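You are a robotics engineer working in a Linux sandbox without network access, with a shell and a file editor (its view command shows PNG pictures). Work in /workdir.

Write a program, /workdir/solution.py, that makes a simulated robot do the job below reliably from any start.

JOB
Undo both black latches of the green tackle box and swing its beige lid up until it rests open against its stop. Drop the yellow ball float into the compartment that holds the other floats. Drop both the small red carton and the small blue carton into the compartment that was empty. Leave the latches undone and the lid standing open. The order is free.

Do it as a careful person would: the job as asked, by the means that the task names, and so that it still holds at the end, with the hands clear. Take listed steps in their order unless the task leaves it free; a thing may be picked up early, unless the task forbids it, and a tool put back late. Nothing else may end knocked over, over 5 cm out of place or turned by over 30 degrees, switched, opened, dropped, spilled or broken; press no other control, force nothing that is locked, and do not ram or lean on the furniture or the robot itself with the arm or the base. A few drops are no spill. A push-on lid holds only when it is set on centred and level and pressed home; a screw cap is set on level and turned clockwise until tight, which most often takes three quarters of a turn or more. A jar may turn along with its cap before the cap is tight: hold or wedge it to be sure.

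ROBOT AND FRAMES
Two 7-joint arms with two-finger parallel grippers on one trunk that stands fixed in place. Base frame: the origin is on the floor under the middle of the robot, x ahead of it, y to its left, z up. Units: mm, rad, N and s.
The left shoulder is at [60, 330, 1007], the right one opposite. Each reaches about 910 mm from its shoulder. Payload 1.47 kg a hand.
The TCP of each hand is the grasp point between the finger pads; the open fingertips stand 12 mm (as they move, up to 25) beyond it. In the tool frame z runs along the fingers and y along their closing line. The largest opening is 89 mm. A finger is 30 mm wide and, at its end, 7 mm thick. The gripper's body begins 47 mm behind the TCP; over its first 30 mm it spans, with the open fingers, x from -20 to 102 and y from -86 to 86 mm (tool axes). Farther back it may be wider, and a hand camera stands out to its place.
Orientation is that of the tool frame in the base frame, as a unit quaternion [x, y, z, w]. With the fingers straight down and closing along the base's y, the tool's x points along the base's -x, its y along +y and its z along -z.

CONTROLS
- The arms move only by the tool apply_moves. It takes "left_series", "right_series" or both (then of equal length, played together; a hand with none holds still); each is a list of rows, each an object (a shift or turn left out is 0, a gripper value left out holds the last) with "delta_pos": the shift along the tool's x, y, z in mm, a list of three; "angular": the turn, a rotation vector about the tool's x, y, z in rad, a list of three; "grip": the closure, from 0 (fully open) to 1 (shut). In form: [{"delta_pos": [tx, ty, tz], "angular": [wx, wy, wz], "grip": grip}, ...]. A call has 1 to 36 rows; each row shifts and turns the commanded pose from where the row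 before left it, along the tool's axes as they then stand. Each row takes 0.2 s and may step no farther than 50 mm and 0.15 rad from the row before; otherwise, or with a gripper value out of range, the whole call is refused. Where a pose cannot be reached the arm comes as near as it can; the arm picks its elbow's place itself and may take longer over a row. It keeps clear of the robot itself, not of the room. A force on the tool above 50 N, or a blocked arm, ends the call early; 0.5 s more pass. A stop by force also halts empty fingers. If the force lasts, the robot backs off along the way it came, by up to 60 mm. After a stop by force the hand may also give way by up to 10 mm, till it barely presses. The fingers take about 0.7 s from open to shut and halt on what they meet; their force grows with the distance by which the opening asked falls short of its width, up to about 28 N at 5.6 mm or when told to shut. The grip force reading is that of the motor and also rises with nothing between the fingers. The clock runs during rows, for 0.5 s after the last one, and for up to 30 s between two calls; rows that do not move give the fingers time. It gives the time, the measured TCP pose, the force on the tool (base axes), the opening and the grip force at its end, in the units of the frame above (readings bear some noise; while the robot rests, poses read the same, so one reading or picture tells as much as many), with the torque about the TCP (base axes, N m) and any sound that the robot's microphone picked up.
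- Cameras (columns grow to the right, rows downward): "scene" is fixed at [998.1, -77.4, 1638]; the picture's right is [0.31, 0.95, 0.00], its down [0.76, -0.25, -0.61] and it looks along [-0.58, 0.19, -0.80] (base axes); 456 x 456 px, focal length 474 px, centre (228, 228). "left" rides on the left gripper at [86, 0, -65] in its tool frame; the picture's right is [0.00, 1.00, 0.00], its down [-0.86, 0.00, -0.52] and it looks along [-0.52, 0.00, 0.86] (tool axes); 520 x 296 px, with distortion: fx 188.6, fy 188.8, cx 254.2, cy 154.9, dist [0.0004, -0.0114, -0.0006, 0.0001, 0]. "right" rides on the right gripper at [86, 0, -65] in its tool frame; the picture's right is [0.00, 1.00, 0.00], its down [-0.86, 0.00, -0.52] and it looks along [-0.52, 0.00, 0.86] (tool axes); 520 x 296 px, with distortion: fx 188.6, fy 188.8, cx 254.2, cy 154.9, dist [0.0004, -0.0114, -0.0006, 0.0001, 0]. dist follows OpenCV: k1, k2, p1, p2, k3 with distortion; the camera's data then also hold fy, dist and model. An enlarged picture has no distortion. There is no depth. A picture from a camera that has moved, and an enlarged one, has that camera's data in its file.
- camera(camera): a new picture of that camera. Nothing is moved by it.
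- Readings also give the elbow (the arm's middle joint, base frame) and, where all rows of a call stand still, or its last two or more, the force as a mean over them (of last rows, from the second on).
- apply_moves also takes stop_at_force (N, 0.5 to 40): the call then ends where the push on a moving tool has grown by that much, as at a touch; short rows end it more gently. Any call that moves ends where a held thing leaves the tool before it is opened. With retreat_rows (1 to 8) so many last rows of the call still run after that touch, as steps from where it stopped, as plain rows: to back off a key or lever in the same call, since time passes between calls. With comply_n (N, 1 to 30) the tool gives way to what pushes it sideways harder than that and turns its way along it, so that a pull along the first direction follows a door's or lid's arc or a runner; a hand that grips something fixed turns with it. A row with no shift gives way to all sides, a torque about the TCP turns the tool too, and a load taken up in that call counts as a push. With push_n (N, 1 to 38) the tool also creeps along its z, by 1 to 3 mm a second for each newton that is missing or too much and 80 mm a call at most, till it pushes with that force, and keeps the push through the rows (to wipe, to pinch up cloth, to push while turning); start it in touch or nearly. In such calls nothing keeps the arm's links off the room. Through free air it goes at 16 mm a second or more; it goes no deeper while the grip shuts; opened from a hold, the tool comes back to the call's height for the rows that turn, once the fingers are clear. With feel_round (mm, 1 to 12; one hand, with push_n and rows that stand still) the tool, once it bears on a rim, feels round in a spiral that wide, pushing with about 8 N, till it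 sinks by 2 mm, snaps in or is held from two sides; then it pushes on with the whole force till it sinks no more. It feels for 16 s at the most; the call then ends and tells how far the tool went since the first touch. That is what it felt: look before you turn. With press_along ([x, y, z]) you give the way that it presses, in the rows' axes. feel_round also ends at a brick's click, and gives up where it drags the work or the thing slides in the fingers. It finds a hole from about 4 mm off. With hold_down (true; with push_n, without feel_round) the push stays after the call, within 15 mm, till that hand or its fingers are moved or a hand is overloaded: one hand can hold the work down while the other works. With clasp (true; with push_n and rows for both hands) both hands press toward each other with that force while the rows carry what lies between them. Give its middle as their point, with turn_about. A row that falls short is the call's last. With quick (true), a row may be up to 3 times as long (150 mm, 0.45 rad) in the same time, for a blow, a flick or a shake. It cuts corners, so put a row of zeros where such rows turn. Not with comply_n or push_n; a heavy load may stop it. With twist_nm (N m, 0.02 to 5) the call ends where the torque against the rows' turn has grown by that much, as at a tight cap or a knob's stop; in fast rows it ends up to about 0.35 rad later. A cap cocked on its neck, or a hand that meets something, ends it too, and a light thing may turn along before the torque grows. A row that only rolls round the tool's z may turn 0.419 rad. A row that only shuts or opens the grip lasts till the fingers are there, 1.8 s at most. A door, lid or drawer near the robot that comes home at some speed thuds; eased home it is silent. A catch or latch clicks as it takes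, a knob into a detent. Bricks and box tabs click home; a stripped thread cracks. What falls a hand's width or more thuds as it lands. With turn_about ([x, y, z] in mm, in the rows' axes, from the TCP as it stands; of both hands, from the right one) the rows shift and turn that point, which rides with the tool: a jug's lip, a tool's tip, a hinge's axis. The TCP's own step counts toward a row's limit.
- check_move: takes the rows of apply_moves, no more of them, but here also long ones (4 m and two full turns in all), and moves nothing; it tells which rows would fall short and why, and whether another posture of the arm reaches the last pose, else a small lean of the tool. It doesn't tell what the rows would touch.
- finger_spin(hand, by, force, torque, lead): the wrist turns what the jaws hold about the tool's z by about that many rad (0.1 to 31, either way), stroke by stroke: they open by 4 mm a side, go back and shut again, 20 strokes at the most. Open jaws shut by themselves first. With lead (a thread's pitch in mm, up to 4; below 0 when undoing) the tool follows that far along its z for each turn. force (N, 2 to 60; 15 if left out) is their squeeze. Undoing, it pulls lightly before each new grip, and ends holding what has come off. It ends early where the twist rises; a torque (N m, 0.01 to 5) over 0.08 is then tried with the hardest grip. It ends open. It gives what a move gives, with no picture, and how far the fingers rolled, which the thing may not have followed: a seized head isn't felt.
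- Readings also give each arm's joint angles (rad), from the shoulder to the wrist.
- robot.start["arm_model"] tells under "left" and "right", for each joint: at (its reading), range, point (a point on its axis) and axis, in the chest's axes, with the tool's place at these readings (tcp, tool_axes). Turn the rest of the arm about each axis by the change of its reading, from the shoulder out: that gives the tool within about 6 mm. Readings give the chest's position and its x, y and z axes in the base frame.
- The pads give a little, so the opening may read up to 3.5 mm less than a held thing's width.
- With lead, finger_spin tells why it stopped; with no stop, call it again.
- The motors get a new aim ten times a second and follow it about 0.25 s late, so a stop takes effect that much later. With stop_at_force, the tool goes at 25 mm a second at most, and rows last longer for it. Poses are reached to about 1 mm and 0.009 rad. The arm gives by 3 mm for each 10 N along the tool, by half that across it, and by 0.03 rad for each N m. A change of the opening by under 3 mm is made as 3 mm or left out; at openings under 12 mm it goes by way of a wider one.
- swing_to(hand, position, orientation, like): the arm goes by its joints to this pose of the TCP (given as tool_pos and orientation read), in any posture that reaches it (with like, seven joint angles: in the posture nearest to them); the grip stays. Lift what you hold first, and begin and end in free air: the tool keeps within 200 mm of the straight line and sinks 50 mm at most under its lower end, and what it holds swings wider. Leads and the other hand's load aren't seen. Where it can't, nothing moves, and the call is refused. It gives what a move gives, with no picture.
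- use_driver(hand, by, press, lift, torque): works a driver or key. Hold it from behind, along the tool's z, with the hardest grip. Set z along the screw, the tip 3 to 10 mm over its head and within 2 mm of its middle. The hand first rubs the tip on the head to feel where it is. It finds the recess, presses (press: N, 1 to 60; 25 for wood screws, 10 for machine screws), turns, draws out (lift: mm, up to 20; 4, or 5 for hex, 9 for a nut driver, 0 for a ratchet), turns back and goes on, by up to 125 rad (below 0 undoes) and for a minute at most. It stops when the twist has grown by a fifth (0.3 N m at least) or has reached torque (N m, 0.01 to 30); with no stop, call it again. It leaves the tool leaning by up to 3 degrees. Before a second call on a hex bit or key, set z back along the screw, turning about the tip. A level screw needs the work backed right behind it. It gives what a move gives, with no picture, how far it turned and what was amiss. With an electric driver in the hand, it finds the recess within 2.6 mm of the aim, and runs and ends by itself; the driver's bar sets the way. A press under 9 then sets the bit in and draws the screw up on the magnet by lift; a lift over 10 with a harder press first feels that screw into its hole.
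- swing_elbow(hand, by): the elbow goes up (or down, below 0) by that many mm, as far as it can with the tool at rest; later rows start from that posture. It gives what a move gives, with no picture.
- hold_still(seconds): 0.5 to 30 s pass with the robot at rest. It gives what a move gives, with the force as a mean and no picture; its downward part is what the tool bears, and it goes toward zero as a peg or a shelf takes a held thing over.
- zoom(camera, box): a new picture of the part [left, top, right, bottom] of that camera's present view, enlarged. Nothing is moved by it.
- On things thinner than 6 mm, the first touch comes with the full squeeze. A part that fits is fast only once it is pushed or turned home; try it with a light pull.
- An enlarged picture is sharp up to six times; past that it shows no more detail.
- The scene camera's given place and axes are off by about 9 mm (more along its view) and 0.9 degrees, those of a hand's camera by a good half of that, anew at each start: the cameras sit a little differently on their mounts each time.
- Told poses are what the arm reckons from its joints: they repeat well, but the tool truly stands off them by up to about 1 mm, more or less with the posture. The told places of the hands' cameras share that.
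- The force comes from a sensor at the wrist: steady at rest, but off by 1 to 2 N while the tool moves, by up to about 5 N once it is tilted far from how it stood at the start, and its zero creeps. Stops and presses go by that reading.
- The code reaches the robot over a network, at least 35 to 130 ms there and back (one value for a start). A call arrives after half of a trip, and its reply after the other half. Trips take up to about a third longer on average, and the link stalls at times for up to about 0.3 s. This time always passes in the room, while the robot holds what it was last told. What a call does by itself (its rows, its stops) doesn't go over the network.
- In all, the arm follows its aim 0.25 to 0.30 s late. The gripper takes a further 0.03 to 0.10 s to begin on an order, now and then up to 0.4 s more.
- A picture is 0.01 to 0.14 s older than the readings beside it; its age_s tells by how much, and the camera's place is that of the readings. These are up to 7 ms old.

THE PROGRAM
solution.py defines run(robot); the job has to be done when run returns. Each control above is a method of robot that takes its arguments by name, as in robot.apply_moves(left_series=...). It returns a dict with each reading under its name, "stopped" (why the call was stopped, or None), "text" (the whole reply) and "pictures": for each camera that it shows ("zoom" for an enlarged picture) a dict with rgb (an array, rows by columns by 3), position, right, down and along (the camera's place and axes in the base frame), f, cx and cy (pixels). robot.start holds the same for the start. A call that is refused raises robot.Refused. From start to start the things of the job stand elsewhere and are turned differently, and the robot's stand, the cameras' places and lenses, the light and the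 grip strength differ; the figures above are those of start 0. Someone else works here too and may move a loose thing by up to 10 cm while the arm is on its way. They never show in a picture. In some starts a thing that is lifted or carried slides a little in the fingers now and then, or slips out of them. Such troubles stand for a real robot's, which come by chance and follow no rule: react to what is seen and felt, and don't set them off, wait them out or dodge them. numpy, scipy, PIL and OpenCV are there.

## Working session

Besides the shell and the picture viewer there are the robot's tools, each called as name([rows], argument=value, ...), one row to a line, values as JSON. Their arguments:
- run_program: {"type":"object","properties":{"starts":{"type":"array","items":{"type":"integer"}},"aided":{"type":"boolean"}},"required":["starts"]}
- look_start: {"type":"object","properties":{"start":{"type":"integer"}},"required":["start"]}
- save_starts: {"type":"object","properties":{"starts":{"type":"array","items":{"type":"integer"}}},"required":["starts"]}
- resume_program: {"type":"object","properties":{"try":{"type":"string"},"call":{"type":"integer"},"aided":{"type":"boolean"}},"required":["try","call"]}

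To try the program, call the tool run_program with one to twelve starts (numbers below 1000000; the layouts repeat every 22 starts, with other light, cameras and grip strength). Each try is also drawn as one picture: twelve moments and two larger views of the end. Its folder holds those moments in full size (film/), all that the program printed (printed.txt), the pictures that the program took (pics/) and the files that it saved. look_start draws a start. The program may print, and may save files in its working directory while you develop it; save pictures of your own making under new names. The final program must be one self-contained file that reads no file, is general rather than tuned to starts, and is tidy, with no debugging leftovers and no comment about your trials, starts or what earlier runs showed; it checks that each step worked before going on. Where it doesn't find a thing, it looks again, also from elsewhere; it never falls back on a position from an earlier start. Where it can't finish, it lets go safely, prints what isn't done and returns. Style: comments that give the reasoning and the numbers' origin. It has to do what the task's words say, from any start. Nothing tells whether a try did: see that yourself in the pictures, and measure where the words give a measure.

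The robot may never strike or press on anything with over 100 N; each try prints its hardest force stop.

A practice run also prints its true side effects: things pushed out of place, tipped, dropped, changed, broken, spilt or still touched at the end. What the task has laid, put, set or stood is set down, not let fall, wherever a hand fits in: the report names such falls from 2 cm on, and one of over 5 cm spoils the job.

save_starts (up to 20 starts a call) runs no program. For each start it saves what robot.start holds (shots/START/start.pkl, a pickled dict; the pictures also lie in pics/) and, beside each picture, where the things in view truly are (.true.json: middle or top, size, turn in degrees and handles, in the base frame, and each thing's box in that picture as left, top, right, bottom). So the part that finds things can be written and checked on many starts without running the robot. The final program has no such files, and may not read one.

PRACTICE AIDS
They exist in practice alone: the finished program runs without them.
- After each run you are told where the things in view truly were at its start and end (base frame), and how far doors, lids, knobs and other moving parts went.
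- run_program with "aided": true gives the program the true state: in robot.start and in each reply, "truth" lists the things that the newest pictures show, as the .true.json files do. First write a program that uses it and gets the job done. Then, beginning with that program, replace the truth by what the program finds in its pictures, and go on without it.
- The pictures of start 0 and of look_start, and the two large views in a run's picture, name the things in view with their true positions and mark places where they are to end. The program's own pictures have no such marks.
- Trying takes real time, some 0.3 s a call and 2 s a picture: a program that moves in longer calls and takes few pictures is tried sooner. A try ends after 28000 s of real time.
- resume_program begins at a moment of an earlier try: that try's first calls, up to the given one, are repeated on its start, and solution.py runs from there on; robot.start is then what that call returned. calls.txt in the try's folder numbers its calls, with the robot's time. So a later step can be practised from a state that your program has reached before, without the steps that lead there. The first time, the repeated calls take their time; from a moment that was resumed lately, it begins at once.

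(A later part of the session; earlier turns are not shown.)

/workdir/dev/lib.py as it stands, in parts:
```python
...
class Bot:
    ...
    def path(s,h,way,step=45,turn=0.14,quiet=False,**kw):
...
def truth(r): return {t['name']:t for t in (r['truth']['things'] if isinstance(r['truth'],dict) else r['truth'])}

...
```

run_program(starts=[24,25,26,31,32,33,35,38,43,44], aided=true)

```text
start 24: the program ran to its end; ended at 42 s after 44 calls; force stops 0; side effects: none; picture: runs/013_start24/film.png
truly, at the start (base frame, mm): left tackle box latch middle [561.0, 145.0, 823.0], turned to -0.0 degrees (shut 0.0, open 80.0); right tackle box latch middle [561.0, -45.0, 823.0], turned to -0.0 degrees (shut 0.0, open 80.0); tackle box lid middle [649.0, 50.0, 827.0], turned to -0.0 degrees (shut 0.0, open 104.0); fishing float middle [704.0, -279.0, 778.0], turned -114.0 degrees; carton of swivels middle [501.0, -407.0, 770.0], turned 56.0 degrees; carton of snaps middle [639.0, 248.0, 770.0], turned 31.0 degrees
truly, at the end (base frame, mm): left tackle box latch middle [561.0, 145.0, 823.0], turned to -0.0 degrees (shut 0.0, open 80.0); right tackle box latch middle [561.0, -45.0, 823.0], turned to -0.0 degrees (shut 0.0, open 80.0); tackle box lid middle [649.0, 50.0, 827.0], turned to -0.0 degrees (shut 0.0, open 104.0); fishing float middle [704.0, -279.0, 778.0], turned -114.0 degrees; carton of swivels middle [501.0, -407.0, 770.0], turned 56.0 degrees; tackle box flasher compartment top [650.0, -53.0, 764.0], turned -90.0 degrees; carton of snaps middle [639.0, 248.0, 770.0], turned 31.0 degrees; marker cap middle [825.0, -246.0, 780.0], turned -169.0 degrees; marker pen middle [816.0, -194.0, 779.0], turned -169.0 degrees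; marked disc middle [900.0, -400.0, 773.0], turned -90.0 degrees; teak board middle [900.0, -315.0, 766.0], turned -90.0 degrees
truly, parts that move: left tackle box latch turns from 0 (shut) to 80 (open) degrees: -0 at the start, -0 to -0 on the way, -0 at the end; right tackle box latch turns from 0 (shut) to 80 (open) degrees: -0 at the start, -0 to -0 on the way, -0 at the end; tackle box lid turns from 0 (shut) to 104 (open) degrees: -0 at the start, -0 to -0 on the way, -0 at the end

start 25: the program ran to its end; ended at 40 s after 44 calls; force stops 0; side effects: none; picture: runs/013_start25/film.png
truly, at the start (base frame, mm): left tackle box latch middle [561.0, 145.0, 823.0], turned to -0.0 degrees (shut 0.0, open 80.0); right tackle box latch middle [561.0, -45.0, 823.0], turned to -0.0 degrees (shut 0.0, open 80.0); tackle box lid middle [649.0, 50.0, 827.0], turned to -0.0 degrees (shut 0.0, open 104.0); fishing float middle [524.0, -117.0, 778.0], turned 65.0 degrees; carton of swivels middle [518.0, -210.0, 770.0], turned 115.0 degrees; carton of snaps middle [508.0, 211.0, 770.0], turned 146.0 degrees
truly, at the end (base frame, mm): left tackle box latch middle [561.0, 145.0, 823.0], turned to -0.0 degrees (shut 0.0, open 80.0); right tackle box latch middle [561.0, -45.0, 823.0], turned to -0.0 degrees (shut 0.0, open 80.0); tackle box lid middle [649.0, 50.0, 827.0], turned to -0.0 degrees (shut 0.0, open 104.0); fishing float middle [524.0, -117.0, 778.0], turned 65.0 degrees; carton of swivels middle [518.0, -210.0, 770.0], turned 115.0 degrees; carton of snaps middle [508.0, 211.0, 770.0], turned 146.0 degrees; tackle box middle [650.0, 50.0, 791.0], turned -90.0 degrees; marker pen middle [816.0, -194.0, 779.0],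 turned -169.0 degrees; marker cap middle [825.0, -246.0, 780.0], turned -169.0 degrees; steel dish middle [815.0, 0.0, 771.0], turned -87.0 degrees; pierced flasher leaf middle [816.0, 0.0, 765.0], turned -85.0 degrees; teak board middle [900.0, -315.0, 766.0], turned -90.0 degrees
truly, parts that move: left tackle box latch turns from 0 (shut) to 80 (open) degrees: -0 at the start, -0 to -0 on the way, -0 at the end; right tackle box latch turns from 0 (shut) to 80 (open) degrees: -0 at the start, -0 to -0 on the way, -0 at the end; tackle box lid turns from 0 (shut) to 104 (open) degrees: -0 at the start, -0 to -0 on the way, -0 at the end

start 26: the program crashed; ended at 28 s after 30 calls; force stops 0; side effects: none; picture: runs/013_start26/film.png
truly, at the start (base frame, mm): left tackle box latch middle [561.0, 195.0, 823.0], turned to -0.0 degrees (shut 0.0, open 80.0); right tackle box latch middle [561.0, 5.0, 823.0], turned to -0.0 degrees (shut 0.0, open 80.0); tackle box lid middle [649.0, 100.0, 827.0], turned to -0.0 degrees (shut 0.0, open 104.0); fishing float middle [548.0, -362.0, 778.0], turned -136.0 degrees; carton of swivels middle [579.0, -447.0, 770.0], turned 170.0 degrees; carton of snaps middle [609.0, 318.0, 770.0], turned -6.0 degrees
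truly, at the end (base frame, mm): left tackle box latch middle [561.0, 195.0, 823.0], turned to -0.0 degrees (shut 0.0, open 80.0); right tackle box latch middle [561.0, 5.0, 823.0], turned to -0.0 degrees (shut 0.0, open 80.0); tackle box lid middle [649.0, 100.0, 827.0], turned to -0.0 degrees (shut 0.0, open 104.0); fishing float middle [548.0, -362.0, 778.0], turned -136.0 degrees; carton of swivels middle [579.0, -447.0, 770.0], turned 170.0 degrees; carton of snaps middle [609.0, 318.0, 770.0], turned -6.0 degrees; tackle box middle [650.0, 100.0, 791.0], turned -90.0 degrees; steel dish middle [815.0, 50.0, 771.0], turned -87.0 degrees; pierced flasher leaf middle [816.0, 50.0, 765.0], turned -85.0 degrees; rough flasher leaf middle [815.0, 184.0, 761.0], turned -70.0 degrees; smooth flasher leaf middle [825.0, 256.0, 761.0], turned -98.0 degrees; marker pen middle [816.0, -144.0, 779.0], turned -169.0 degrees; sanding block middle [825.0, 360.0, 776.0], turned -6.0 degrees; spindle cover middle [965.0, 35.0, 788.0], turned -90.0 degrees; marker cap middle [825.0, -196.0, 780.0], turned -169.0 degrees; spare disc middle [965.0, 35.0, 771.0], turned -16.0 degrees
truly, parts that move: left tackle box latch turns from 0 (shut) to 80 (open) degrees: -0 at the start, -0 to -0 on the way, -0 at the end; right tackle box latch turns from 0 (shut) to 80 (open) degrees: -0 at the start, -0 to -0 on the way, -0 at the end; tackle box lid turns from 0 (shut) to 104 (open) degrees: -0 at the start, -0 to -0 on the way, -0 at the end
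CHECK right hand would fall short: row 3 (row 3: the arm is stretched; short by 8.0 mm and 0.052 rad; no clear posture reaches the last pose from here; it does with the tool turned by [0.192, -0.192, 0.017] rad about the base axes)
CHECK right hand would fall short: row 2, 3, 4, 5, 6, 7, 8, 9, 10, 11 (row 2: the arm is stretched; short by 11.0 mm and 0.14 rad; another posture of the arm reaches the last pose)
Traceback (most recent call last):
  File "solution.py", line 72, in run
    b.go(h,view_pose(C,R,D),R,quiet=True); snap(h,tag)
    ~~~~^^^^^^^^^^^^^^^^^^^^^^^^^^^^^^^^^
  File "solution.py", line 39, in go
    def go(s,h,p,R,g=None,**kw): return s.path(h,[(p,R,g)],**kw)
                                        ~~~~~~^^^^^^^^^^^^^^^^^^
  File "solution.py", line 37, in path
    if not s.last['stopped'] and np.linalg.norm(p-way[-1][0])>45: raise RuntimeError('short')
                                                                  ^^^^^^^^^^^^^^^^^^^^^^^^^^^
RuntimeError: short

start 31: the program ran to its end; ended at 40 s after 44 calls; force stops 0; side effects: none; picture: runs/013_start31/film.png
truly, at the start (base frame, mm): left tackle box latch middle [511.0, 95.0, 823.0], turned to -0.0 degrees (shut 0.0, open 80.0); right tackle box latch middle [511.0, -95.0, 823.0], turned to -0.0 degrees (shut 0.0, open 80.0); tackle box lid middle [599.0, 0.0, 827.0], turned to -0.0 degrees (shut 0.0, open 104.0); fishing float middle [479.0, -222.0, 778.0], turned 28.0 degrees; carton of swivels middle [653.0, -244.0, 770.0], turned 53.0 degrees; carton of snaps middle [634.0, 295.0, 770.0], turned -123.0 degrees
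truly, at the end (base frame, mm): left tackle box latch middle [511.0, 95.0, 823.0], turned to -0.0 degrees (shut 0.0, open 80.0); right tackle box latch middle [511.0, -95.0, 823.0], turned to -0.0 degrees (shut 0.0, open 80.0); tackle box lid middle [599.0, 0.0, 827.0], turned to -0.0 degrees (shut 0.0, open 104.0); carton of swivels middle [653.0, -244.0, 770.0], turned 53.0 degrees; carton of snaps middle [634.0, 295.0, 770.0], turned -123.0 degrees; marker pen middle [766.0, -244.0, 779.0], turned -169.0 degrees; marker cap middle [775.0, -296.0, 780.0], turned -169.0 degrees; steel dish middle [765.0, -50.0, 771.0], turned -87.0 degrees; pierced flasher leaf middle [766.0, -50.0, 765.0], turned -85.0 degrees; tackle box middle [600.0, 0.0, 791.0], turned -90.0 degrees; teak board middle [850.0, -365.0, 766.0], turned -90.0 degrees; green disc middle [905.0, -255.0, 773.0], turned -78.0 degrees; marked disc middle [850.0, -450.0, 773.0], turned -90.0 degrees; spindle cover middle [915.0, -65.0, 788.0], turned -90.0 degrees; spare disc middle [915.0, -65.0, 771.0], turned -16.0 degrees; spare disc middle [915.0, -65.0, 770.0], turned -53.0 degrees
truly, parts that move: left tackle box latch turns from 0 (shut) to 80 (open) degrees: -0 at the start, -0 to -0 on the way, -0 at the end; right tackle box latch turns from 0 (shut) to 80 (open) degrees: -0 at the start, -0 to -0 on the way, -0 at the end; tackle box lid turns from 0 (shut) to 104 (open) degrees: -0 at the start, -0 to -0 on the way, -0 at the end

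start 32: the program ran to its end; ended at 41 s after 44 calls; force stops 0; side effects: none; picture: runs/013_start32/film.png
truly, at the start (base frame, mm): left tackle box latch middle [511.0, 95.0, 823.0], turned to -0.0 degrees (shut 0.0, open 80.0); right tackle box latch middle [511.0, -95.0, 823.0], turned to -0.0 degrees (shut 0.0, open 80.0); tackle box lid middle [599.0, 0.0, 827.0], turned to -0.0 degrees (shut 0.0, open 104.0); fishing float middle [557.0, -430.0, 778.0], turned 146.0 degrees; carton of swivels middle [467.0, -120.0, 770.0], turned -140.0 degrees; carton of snaps middle [536.0, 270.0, 770.0], turned 129.0 degrees
truly, at the end (base frame, mm): left tackle box latch middle [511.0, 95.0, 823.0], turned to -0.0 degrees (shut 0.0, open 80.0); right tackle box latch middle [511.0, -95.0, 823.0], turned to -0.0 degrees (shut 0.0, open 80.0); tackle box lid middle [599.0, 0.0, 827.0], turned to -0.0 degrees (shut 0.0, open 104.0); fishing float middle [557.0, -430.0, 778.0], turned 146.0 degrees; carton of swivels middle [467.0, -120.0, 770.0], turned -140.0 degrees; carton of snaps middle [536.0, 270.0, 770.0], turned 129.0 degrees; tackle box middle [600.0, 0.0, 791.0], turned -90.0 degrees; steel dish middle [765.0, -50.0, 771.0], turned -87.0 degrees; pierced flasher leaf middle [766.0, -50.0, 765.0], turned -85.0 degrees; marker pen middle [766.0, -244.0, 779.0], turned -169.0 degrees; marker cap middle [775.0, -296.0, 780.0], turned -169.0 degrees; rough flasher leaf middle [765.0, 84.0, 761.0], turned -70.0 degrees
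truly, parts that move: left tackle box latch turns from 0 (shut) to 80 (open) degrees: -0 at the start, -0 to -0 on the way, -0 at the end; right tackle box latch turns from 0 (shut) to 80 (open) degrees: -0 at the start, -0 to -0 on the way, -0 at the end; tackle box lid turns from 0 (shut) to 104 (open) degrees: -0 at the start, -0 to -0 on the way, -0 at the end

start 33: the program ran to its end; ended at 42 s after 44 calls; force stops 0; side effects: none; picture: runs/013_start33/film.png
truly, at the start (base frame, mm): left tackle box latch middle [561.0, 145.0, 823.0], turned to -0.0 degrees (shut 0.0, open 80.0); right tackle box latch middle [561.0, -45.0, 823.0], turned to -0.0 degrees (shut 0.0, open 80.0); tackle box lid middle [649.0, 50.0, 827.0], turned to -0.0 degrees (shut 0.0, open 104.0); fishing float middle [583.0, -272.0, 778.0], turned -93.0 degrees; carton of swivels middle [502.0, -399.0, 770.0], turned -68.0 degrees; carton of snaps middle [501.0, 132.0, 770.0], turned 129.0 degrees
truly, at the end (base frame, mm): left tackle box latch middle [561.0, 145.0, 823.0], turned to -0.0 degrees (shut 0.0, open 80.0); right tackle box latch middle [561.0, -45.0, 823.0], turned to -0.0 degrees (shut 0.0, open 80.0); tackle box lid middle [649.0, 50.0, 827.0], turned to -0.0 degrees (shut 0.0, open 104.0); fishing float middle [583.0, -272.0, 778.0], turned -93.0 degrees; carton of swivels middle [502.0, -399.0, 770.0], turned -68.0 degrees; tackle box flasher compartment top [650.0, -53.0, 764.0], turned -90.0 degrees; carton of snaps middle [501.0, 132.0, 770.0], turned 129.0 degrees; marker cap middle [825.0, -246.0, 780.0], turned -169.0 degrees; marker pen middle [816.0, -194.0, 779.0], turned -169.0 degrees; marked disc middle [900.0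, -400.0, 773.0], turned -90.0 degrees; teak board middle [900.0, -315.0, 766.0], turned -90.0 degrees
truly, parts that move: left tackle box latch turns from 0 (shut) to 80 (open) degrees: -0 at the start, -0 to -0 on the way, -0 at the end; right tackle box latch turns from 0 (shut) to 80 (open) degrees: -0 at the start, -0 to -0 on the way, -0 at the end; tackle box lid turns from 0 (shut) to 104 (open) degrees: -0 at the start, -0 to -0 on the way, -0 at the end

start 35: the program ran to its end; ended at 49 s after 44 calls; force stops 0; side effects: none; picture: runs/013_start35/film.png
truly, at the start (base frame, mm): left tackle box latch middle [561.0, 145.0, 823.0], turned to -0.0 degrees (shut 0.0, open 80.0); right tackle box latch middle [561.0, -45.0, 823.0], turned to -0.0 degrees (shut 0.0, open 80.0); tackle box lid middle [649.0, 50.0, 827.0], turned to -0.0 degrees (shut 0.0, open 104.0); fishing float middle [521.0, -52.0, 778.0], turned -91.0 degrees; carton of swivels middle [601.0, -440.0, 770.0], turned -136.0 degrees; carton of snaps middle [638.0, 326.0, 770.0], turned -24.0 degrees
truly, at the end (base frame, mm): left tackle box latch middle [561.0, 145.0, 823.0], turned to -0.0 degrees (shut 0.0, open 80.0); right tackle box latch middle [561.0, -45.0, 823.0], turned to -0.0 degrees (shut 0.0, open 80.0); tackle box lid middle [649.0, 50.0, 827.0], turned to -0.0 degrees (shut 0.0, open 104.0); fishing float middle [521.0, -52.0, 778.0], turned -91.0 degrees; carton of swivels middle [601.0, -440.0, 770.0], turned -136.0 degrees; tackle box flasher compartment top [650.0, -53.0, 764.0], turned -90.0 degrees; carton of snaps middle [638.0, 326.0, 770.0], turned -24.0 degrees; marker cap middle [825.0, -246.0, 780.0], turned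 -169.0 degrees; marked disc middle [900.0, -400.0, 773.0], turned -90.0 degrees; soldering iron middle [912.0, -547.0, 782.0], turned -90.0 degrees; teak board middle [900.0, -315.0, 766.0], turned -90.0 degrees; marker pen middle [816.0, -194.0, 779.0], turned -169.0 degrees; iron stand middle [795.0, -705.0, 787.0], turned -90.0 degrees
truly, parts that move: left tackle box latch turns from 0 (shut) to 80 (open) degrees: -0 at the start, -0 to -0 on the way, -0 at the end; right tackle box latch turns from 0 (shut) to 80 (open) degrees: -0 at the start, -0 to -0 on the way, -0 at the end; tackle box lid turns from 0 (shut) to 104 (open) degrees: -0 at the start, -0 to -0 on the way, -0 at the end

start 38: the program ran to its end; ended at 46 s after 44 calls; force stops 0; side effects: none; picture: runs/013_start38/film.png
truly, at the start (base frame, mm): left tackle box latch middle [561.0, 95.0, 823.0], turned to -0.0 degrees (shut 0.0, open 80.0); right tackle box latch middle [561.0, -95.0, 823.0], turned to -0.0 degrees (shut 0.0, open 80.0); tackle box lid middle [649.0, 0.0, 827.0], turned to -0.0 degrees (shut 0.0, open 104.0); fishing float middle [673.0, -476.0, 778.0], turned 114.0 degrees; carton of swivels middle [561.0, -439.0, 770.0], turned 49.0 degrees; carton of snaps middle [660.0, 213.0, 770.0], turned -128.0 degrees
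truly, at the end (base frame, mm): left tackle box latch middle [561.0, 95.0, 823.0], turned to -0.0 degrees (shut 0.0, open 80.0); right tackle box latch middle [561.0, -95.0, 823.0], turned to -0.0 degrees (shut 0.0, open 80.0); tackle box lid middle [649.0, 0.0, 827.0], turned to -0.0 degrees (shut 0.0, open 104.0); fishing float middle [673.0, -476.0, 778.0], turned 114.0 degrees; carton of swivels middle [561.0, -439.0, 770.0], turned 49.0 degrees; tackle box flasher compartment top [650.0, -103.0, 764.0], turned -90.0 degrees; carton of snaps middle [660.0, 213.0, 770.0], turned -128.0 degrees; marker cap middle [825.0, -296.0, 780.0], turned -169.0 degrees; marker pen middle [816.0, -244.0, 779.0], turned -169.0 degrees; marked disc middle [900.0, -450.0, 773.0], turned -90.0 degrees; teak board middle [900.0, -365.0, 766.0], turned -90.0 degrees; soldering iron middle [912.0, -597.0, 782.0], turned -90.0 degrees; iron stand middle [795.0, -755.0, 787.0], turned -90.0 degrees
truly, parts that move: left tackle box latch turns from 0 (shut) to 80 (open) degrees: -0 at the start, -0 to -0 on the way, -0 at the end; right tackle box latch turns from 0 (shut) to 80 (open) degrees: -0 at the start, -0 to -0 on the way, -0 at the end; tackle box lid turns from 0 (shut) to 104 (open) degrees: -0 at the start, -0 to -0 on the way, -0 at the end

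start 43: the program ran to its end; ended at 39 s after 44 calls; force stops 0; side effects: none; picture: runs/013_start43/film.png
truly, at the start (base frame, mm): left tackle box latch middle [561.0, 145.0, 823.0], turned to -0.0 degrees (shut 0.0, open 80.0); right tackle box latch middle [561.0, -45.0, 823.0], turned to -0.0 degrees (shut 0.0, open 80.0); tackle box lid middle [649.0, 50.0, 827.0], turned to -0.0 degrees (shut 0.0, open 104.0); fishing float middle [569.0, -290.0, 778.0], turned 144.0 degrees; carton of swivels middle [596.0, -356.0, 770.0], turned 135.0 degrees; carton of snaps middle [506.0, 124.0, 770.0], turned -93.0 degrees
truly, at the end (base frame, mm): left tackle box latch middle [561.0, 145.0, 823.0], turned to -0.0 degrees (shut 0.0, open 80.0); right tackle box latch middle [561.0, -45.0, 823.0], turned to -0.0 degrees (shut 0.0, open 80.0); tackle box lid middle [649.0, 50.0, 827.0], turned to -0.0 degrees (shut 0.0, open 104.0); fishing float middle [569.0, -290.0, 778.0], turned 144.0 degrees; carton of swivels middle [596.0, -356.0, 770.0], turned 135.0 degrees; tackle box flasher compartment top [650.0, -53.0, 764.0], turned -90.0 degrees; carton of snaps middle [506.0, 124.0, 770.0], turned -93.0 degrees; marker cap middle [825.0, -246.0, 780.0], turned -169.0 degrees; marker pen middle [816.0, -194.0, 779.0], turned -169.0 degrees; marked disc middle [900.0, -400.0, 773.0], turned -90.0 degrees; teak board middle [900.0, -315.0, 766.0], turned -90.0 degrees; soldering iron middle [912.0, -547.0, 782.0], turned -90.0 degrees; green disc middle [955.0, -205.0, 773.0], turned -78.0 degrees; iron stand middle [795.0, -705.0, 787.0], turned -90.0 degrees; tackle box middle [650.0, 50.0, 791.0], turned -90.0 degrees
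truly, parts that move: left tackle box latch turns from 0 (shut) to 80 (open) degrees: -0 at the start, -0 to -0 on the way, -0 at the end; right tackle box latch turns from 0 (shut) to 80 (open) degrees: -0 at the start, -0 to -0 on the way, -0 at the end; tackle box lid turns from 0 (shut) to 104 (open) degrees: -0 at the start, -0 to -0 on the way, -0 at the end

start 44: the program ran to its end; ended at 46 s after 44 calls; force stops 0; side effects: none; picture: runs/013_start44/film.png
truly, at the start (base frame, mm): left tackle box latch middle [561.0, 145.0, 823.0], turned to -0.0 degrees (shut 0.0, open 80.0); right tackle box latch middle [561.0, -45.0, 823.0], turned to -0.0 degrees (shut 0.0, open 80.0); tackle box lid middle [649.0, 50.0, 827.0], turned to -0.0 degrees (shut 0.0, open 104.0); fishing float middle [656.0, -147.0, 778.0], turned -161.0 degrees; carton of swivels middle [539.0, -206.0, 770.0], turned -145.0 degrees; carton of snaps middle [652.0, 330.0, 770.0], turned 127.0 degrees
truly, at the end (base frame, mm): left tackle box latch middle [561.0, 145.0, 823.0], turned to -0.0 degrees (shut 0.0, open 80.0); right tackle box latch middle [561.0, -45.0, 823.0], turned to -0.0 degrees (shut 0.0, open 80.0); tackle box lid middle [649.0, 50.0, 827.0], turned to -0.0 degrees (shut 0.0, open 104.0); fishing float middle [656.0, -147.0, 778.0], turned -161.0 degrees; carton of swivels middle [539.0, -206.0, 770.0], turned -145.0 degrees; carton of snaps middle [652.0, 330.0, 770.0], turned 127.0 degrees; tackle box middle [650.0, 50.0, 791.0], turned -90.0 degrees; marker pen middle [816.0, -194.0, 779.0], turned -169.0 degrees; marker cap middle [825.0, -246.0, 780.0], turned -169.0 degrees; steel dish middle [815.0, 0.0, 771.0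], turned -87.0 degrees; pierced flasher leaf middle [816.0, 0.0, 765.0], turned -85.0 degrees; teak board middle [900.0, -315.0, 766.0], turned -90.0 degrees; marked disc middle [900.0, -400.0, 773.0], turned -90.0 degrees
truly, parts that move: left tackle box latch turns from 0 (shut) to 80 (open) degrees: -0 at the start, -0 to -0 on the way, -0 at the end; right tackle box latch turns from 0 (shut) to 80 (open) degrees: -0 at the start, -0 to -0 on the way, -0 at the end; tackle box lid turns from 0 (shut) to 104 (open) degrees: -0 at the start, -0 to -0 on the way, -0 at the end
```

```bash
cd /workdir
cat > dev/col.py <<'E'
import pickle,glob,sys,json; sys.path.insert(0,'dev')
from lib import *
def pr(c,P):
    d=np.asarray(P,float)-c['position']; z=d@c['along']; x=d@c['right']/z;y=d@c['down']/z
    k=c.get('dist',np.zeros(5)); r=x*x+y*y; g=1+k[0]*r+k[1]*r*r
    return int(round(c['cx']+c['f']*x*g)),int(round(c['cy']+c['f']*y*g))
def ch(c,P,n=1):
    u,v=pr(c,P); a=np.median(c['rgb'][v-n:v+n+1,u-n:u+n+1].reshape(-1,3),0)+3.
    return np.array([np.log(a[0]/a[1]),np.log(a[2]/a[1]),a[1]])
models=set()
rows={}
for s in range(22):
    d=pickle.load(open(f'shots/{s}/start.pkl','rb'))
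    for h in('left','right'):
        c=d['pictures'][h]; models.add((c.get('model'),c['rgb'].shape,round(c['f'],-1),tuple(np.round(c['dist'],2))))
        T={t['name']:t for t in json.load(open(f'shots/{s}/pics/000_{h}.true.json'))['things']}
        X,Y,_=T['tackle box lid']['centre']
        tb=np.median([ch(c,[X-140,Y+y,760]) for y in range(-300,200,40)],0)
        rows.setdefault('table',[]).append(tb)
        for n,P in dict(lid=[X-50,Y,830],green=[X-85,Y+(50 if h=='left' else -50),785],floor=[300,Y-100,0],**{k:T[k]['centre'] for k in('fishing float','carton of snaps','carton of swivels') if k in T}).items():
            try: a=ch(c,P); rows.setdefault(n,[]).append([*(a[:2]-tb[:2]),a[2]/tb[2]])
            except Exception: pass
print(models)
for n,a in rows.items(): print(n,len(a),np.round(np.nanpercentile(a,[0,10,50,90,100],axis=0).T,2).tolist())
ims=[]
for f in sorted(glob.glob('runs/013*/data.pkl')):
    v=pickle.load(open(f,'rb'))['views']
    ims+=[cv2.resize(x['pic']['rgb'],(260,148),interpolation=cv2.INTER_AREA) for x in v if 'zoom' in x['tag']]+[cv2.resize(x['pic']['rgb'],(260,148),interpolation=cv2.INTER_AREA) for x in v if x['tag'] in 'CBD'][:3]
cv2.imwrite('m.png',np.vstack([np.hstack(ims[i:i+6]) for i in range(0,len(ims),6)])[...,::-1])
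E
python3 dev/col.py 2>&1 | grep -v -i warn; cat runs/013*/printed.txt | cut -c1-200 | grep CHECK
```

```text
{('radial', (296, 520, 3), 190.0, (np.float64(0.0), np.float64(-0.01), np.float64(-0.0), np.float64(0.0), np.float64(0.0)))}
table 44 [[0.05, 0.08, 0.13, 0.16, 0.21], [-0.17, -0.15, -0.09, -0.05, -0.03], [70.0, 94.0, 106.5, 126.7, 143.0]]
lid 44 [[-0.03, -0.02, -0.01, 0.01, 0.03], [-0.2, -0.18, -0.16, -0.14, -0.13], [0.83, 1.03, 1.16, 1.25, 1.33]]
green 44 [[-0.38, -0.35, -0.29, -0.18, -0.07], [-0.29, -0.23, -0.19, -0.12, -0.05], [0.29, 0.36, 0.42, 0.47, 0.49]]
floor 44 [[-0.06, -0.05, -0.04, -0.02, 0.0], [-0.03, -0.02, -0.01, 0.0, 0.01], [0.74, 0.79, 0.9, 0.98, 1.03]]
fishing float 44 [[-0.01, 0.02, 0.05, 0.06, 0.07], [-1.64, -1.5, -1.22, -0.89, -0.17], [0.88, 1.06, 1.37, 1.5, 1.92]]
carton of snaps 44 [[0.03, 0.12, 0.23, 0.7, 0.81], [-0.2, -0.14, -0.02, 0.01, 0.02], [0.31, 0.54, 1.05, 1.36, 1.53]]
carton of swivels 44 [[-0.79, -0.67, -0.33, -0.22, -0.11], [0.12, 0.16, 0.27, 0.43, 0.51], [0.39, 0.8, 1.31, 1.79, 2.17]]
CHECK right hand would fall short: row 3 (row 3: the arm is stretched; short by 8.0 mm and 0.052 rad; no clear posture reaches the last pose from here; it does with the tool turned by [0.192, -0.192, 
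CHECK right hand would fall short: row 2, 3, 4, 5, 6, 7, 8, 9, 10, 11 (row 2: the arm is stretched; short by 11.0 mm and 0.14 rad; another posture of the arm reaches the last pose)
```

View /workdir/m.png

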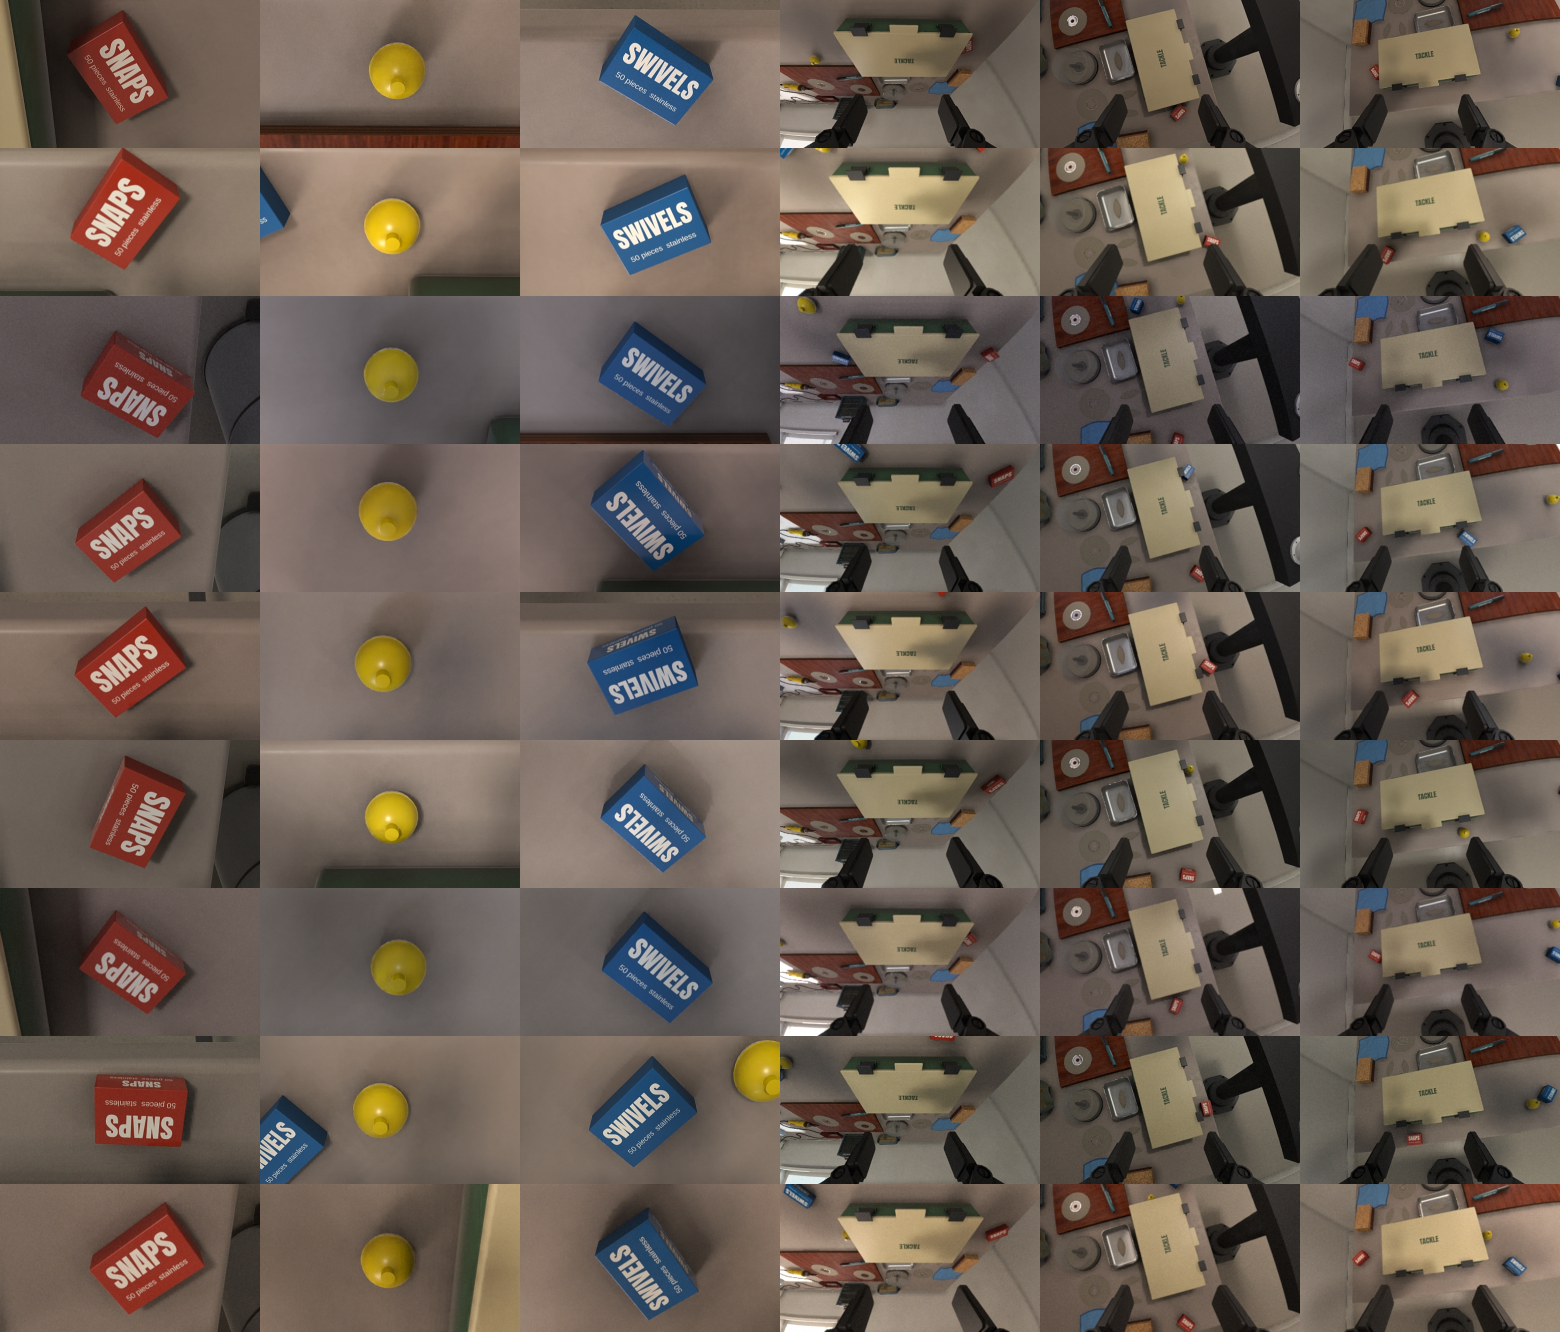

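```bash
cd /workdir && ls && cat dev/lib.py && cat dev/e_open.py
```

```text
dev
lst.py
m.png
m0.png
m1.png
pics
runs
shots
solution.py
start0
import numpy as np, cv2, pickle
from scipy.spatial.transform import Rotation as Rot
DOWN=np.array([[-1.,0,0],[0,1,0],[0,0,-1]])
def rz(a): return Rot.from_rotvec([0,0,np.radians(a)]).as_matrix()
def ry(a): return Rot.from_rotvec([0,np.radians(a),0]).as_matrix()
def rx(a): return Rot.from_rotvec([np.radians(a),0,0]).as_matrix()
class Bot:
    def __init__(s,robot):
        s.r=robot; s.last=robot.start; s.seen=0; s.cmd={h:s.pose(h) for h in ('left','right')}
    def pose(s,h):
        return np.array(s.last[h+'_tool_pos'],float), Rot.from_quat(s.last[h+'_orientation']).as_matrix()
    def rows(s,p0,R0,way,step=45,turn=0.14):
        rows=[]
        for w in way:
            p1,R1=np.array(w[0],float),w[1]
            rv=Rot.from_matrix(R0.T@R1).as_rotvec()
            n=max(1,int(np.ceil(max(np.linalg.norm(p1-p0)/step,np.linalg.norm(rv)/turn))))
            for i in range(n):
                Rn=R0@Rot.from_rotvec(rv*i/n).as_matrix()
                r={'delta_pos':(Rn.T@(p1-p0)/n).tolist(),'angular':(rv/n).tolist()}
                if len(w)>2 and w[2] is not None: r['grip']=w[2]
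                rows.append(r)
            p0,R0=p1,R1
        return rows
    def path(s,h,way,step=45,turn=0.14,quiet=False,**kw):
        p0,R0=s.cmd[h]
        rows=s.rows(p0,R0,way,step,turn)
        for i in range(0,len(rows),36):
            c=s.r.check_move(**{h+'_series':rows[i:i+36]})
            if 'every row is in reach' not in c['text']: print('CHECK',c['text'][:400])
            s.last=s.r.apply_moves(**{h+'_series':rows[i:i+36]},**kw)
            if s.last['stopped']: break
        p,R=s.pose(h)
        s.cmd[h]=(p,R) if s.last['stopped'] or (np.linalg.norm(p-way[-1][0])>3 and np.linalg.norm(s.last[h+'_wrist_force'])<2.5) else (np.array(way[-1][0],float),way[-1][1])
        extra=[l for l in s.last['text'].split('\n') if not l.startswith(('left','right','chest','time'))]
        if not quiet: print(h[0],s.last['time_s'],p,'e',np.round(p-way[-1][0],1),'re',round(np.degrees(Rot.from_matrix(R@way[-1][1].T).magnitude()),1),'F',s.last[h+'_wrist_force'],'w',s.last[h+'_gripper_width'],[e[:90] for e in extra])
        if not s.last['stopped'] and np.linalg.norm(p-way[-1][0])>45: raise RuntimeError('short')
        return s.last
    def go(s,h,p,R,g=None,**kw): return s.path(h,[(p,R,g)],**kw)
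    def grip(s,h,g):
        s.last=s.r.apply_moves(**{h+'_series':[{'grip':g}]})
        print('grip',g,s.last[h+'_gripper_width'],s.last[h+'_grip_force'],s.last[h+'_wrist_force'])
def proj(c,P):
    d=np.asarray(P,float)-c['position']; z=d@c['along']
    return np.stack([c['cx']+c['f']*(d@c['right'])/z, c['cy']+c['f']*(d@c['down'])/z],-1)
def zoomat(b,h,P,half=45):
    p,R=b.pose(h)
    c=dict(position=p+R@[86,0,-65],right=R@[0,1,0],down=R@[-.856,0,-.518],along=R@[-.518,0,.856],f=188.6,cx=254,cy=155)
    u,v=proj(c,P); hv=half*296/520
    u=np.clip(u,half,520-half); v=np.clip(v,hv,296-hv)
    return b.r.zoom(camera=h,box=[int(u-half),int(v-hv),int(u+half),int(v+hv)])
def tip(w): return 12+np.sqrt(55**2-(35.465-(89-w)/2)**2)-42.04
def G(w): return float(np.clip(1-w/88.7,0,1))
def truth(r): return {t['name']:t for t in (r['truth']['things'] if isinstance(r['truth'],dict) else r['truth'])}

def show(robot,h):
    r=robot.camera(camera=h)
    print('   ',[(k[:6],v.get('now'),v['centre']) for k,v in truth(r).items() if 'tackle box l' in k])
def latch(b,robot,X,Y,s):
    h,o=('left','right') if s>0 else ('right','left')
    yl=Y+s*95
    Rv=rz(-s*80)@DOWN
    Rh=rz(-s*20)@rx(s*40)@rz(-s*180)@DOWN
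    tp=np.array([X+30,yl-s*40,830.]); P=tp-25*Rh[:,2]+[0,0,5]
    b.path(o,[([500,-s*150,1020],Rv,1),(P+[0,-s*80,110],rx(s*20)@rz(-s*160)@DOWN),(P+[0,0,50],Rh),(P+[0,0,8],Rh)])
    b.go(o,P-[0,0,8],Rh,stop_at_force=3)
    b.last=robot.apply_moves(**{o+'_series':[{}]*6},push_n=30,hold_down=True,press_along=(Rh.T@[0,0,-1]).tolist()); print(b.last[o+'_tool_pos'],b.last[o+'_wrist_force'],b.last['stopped'])
    R=ry(-15)@DOWN
    def C(x,z): return np.array([X+x,yl,z])-25*R[:,2]-15*R[:,0]
    b.path(h,[(C(-150,940),R,1),(C(-60,870),R),(C(-60,836),R)])
    b.go(h,C(-60,820),R,stop_at_force=2)
    dz=b.pose(h)[0][2]+0.5-C(-68,830)[2]
    print(dz, b.last['left_elbow'],b.last['right_elbow'])
    robot.camera(camera='scene')
    for x in (-72,-76,-79,-82,-85,-88,-100):
        r=b.go(h,C(x,830+dz),R,quiet=True)
        print(x,r[h+'_wrist_force'],r['text'].split('\n')[-1][:60] if 'chest' not in r['text'].split('\n')[-1] else '')
    b.go(h,C(-113,830+dz),R)
    b.go(h,C(-128,814+dz),R,stop_at_force=4)
    show(robot,h)
    b.path(h,[(C(-126,900),R),([450,s*250,1020],DOWN)],quiet=True)
    b.cmd[o]=b.pose(o)
    b.go(o,b.cmd[o][0]+[0,0,60],Rh)
    b.cmd[o]=b.pose(o)
    b.path(o,[(P+[0,-s*80,110],rx(s*20)@rz(-s*160)@DOWN),([500,-s*150,1020],Rv),([450,-s*250,1020],DOWN)])
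def run(robot):
    b=Bot(robot)
    T=truth(robot.start); X,Y,_=T['tackle box lid']['centre']; X+=1
    b.go('left',[450,250,1050],DOWN,quiet=True);b.go('right',[450,-250,1050],DOWN,quiet=True)
    latch(b,robot,X,Y,1)
    latch(b,robot,X,Y,-1)
    T=truth(robot.camera(camera='scene')); X,Y,_=T['tackle box lid']['centre']; X+=1
    h='left'; R=ry(-45)@DOWN
    piv=np.array([X+87,Y,822.])
    def Q(a,R): return piv+ry(a)@np.array([-181,0,5.])-tip(60)*R[:,2]
    b.path(h,[(Q(0,R)+[-40,0,60],R,G(78)),(Q(0,R)+[-20,0,20],R)])
    b.go(h,Q(0,R),R,stop_at_force=3)
    b.grip(h,G(56))
    robot.camera(camera=h)
    for a in (5,15,30,45,60,75,90,98,102,104,106):
        R=ry(-45+max(0,a-60)*0.3)@DOWN
        b.go(h,Q(a,R),R,step=10)
        if a in (30,60,90,102,106): show(robot,h)
    b.grip(h,0)
    b.go(h,Q(106,R)-60*R[:,2],R)
    b.go(h,[600,Y,1000],DOWN)
    show(robot,h)
    b.go(h,[680,Y,930],DOWN)
    r=robot.camera(camera=h)
    pickle.dump(r['truth'],open('truth.pkl','wb'))
    robot.camera(camera='scene')
```

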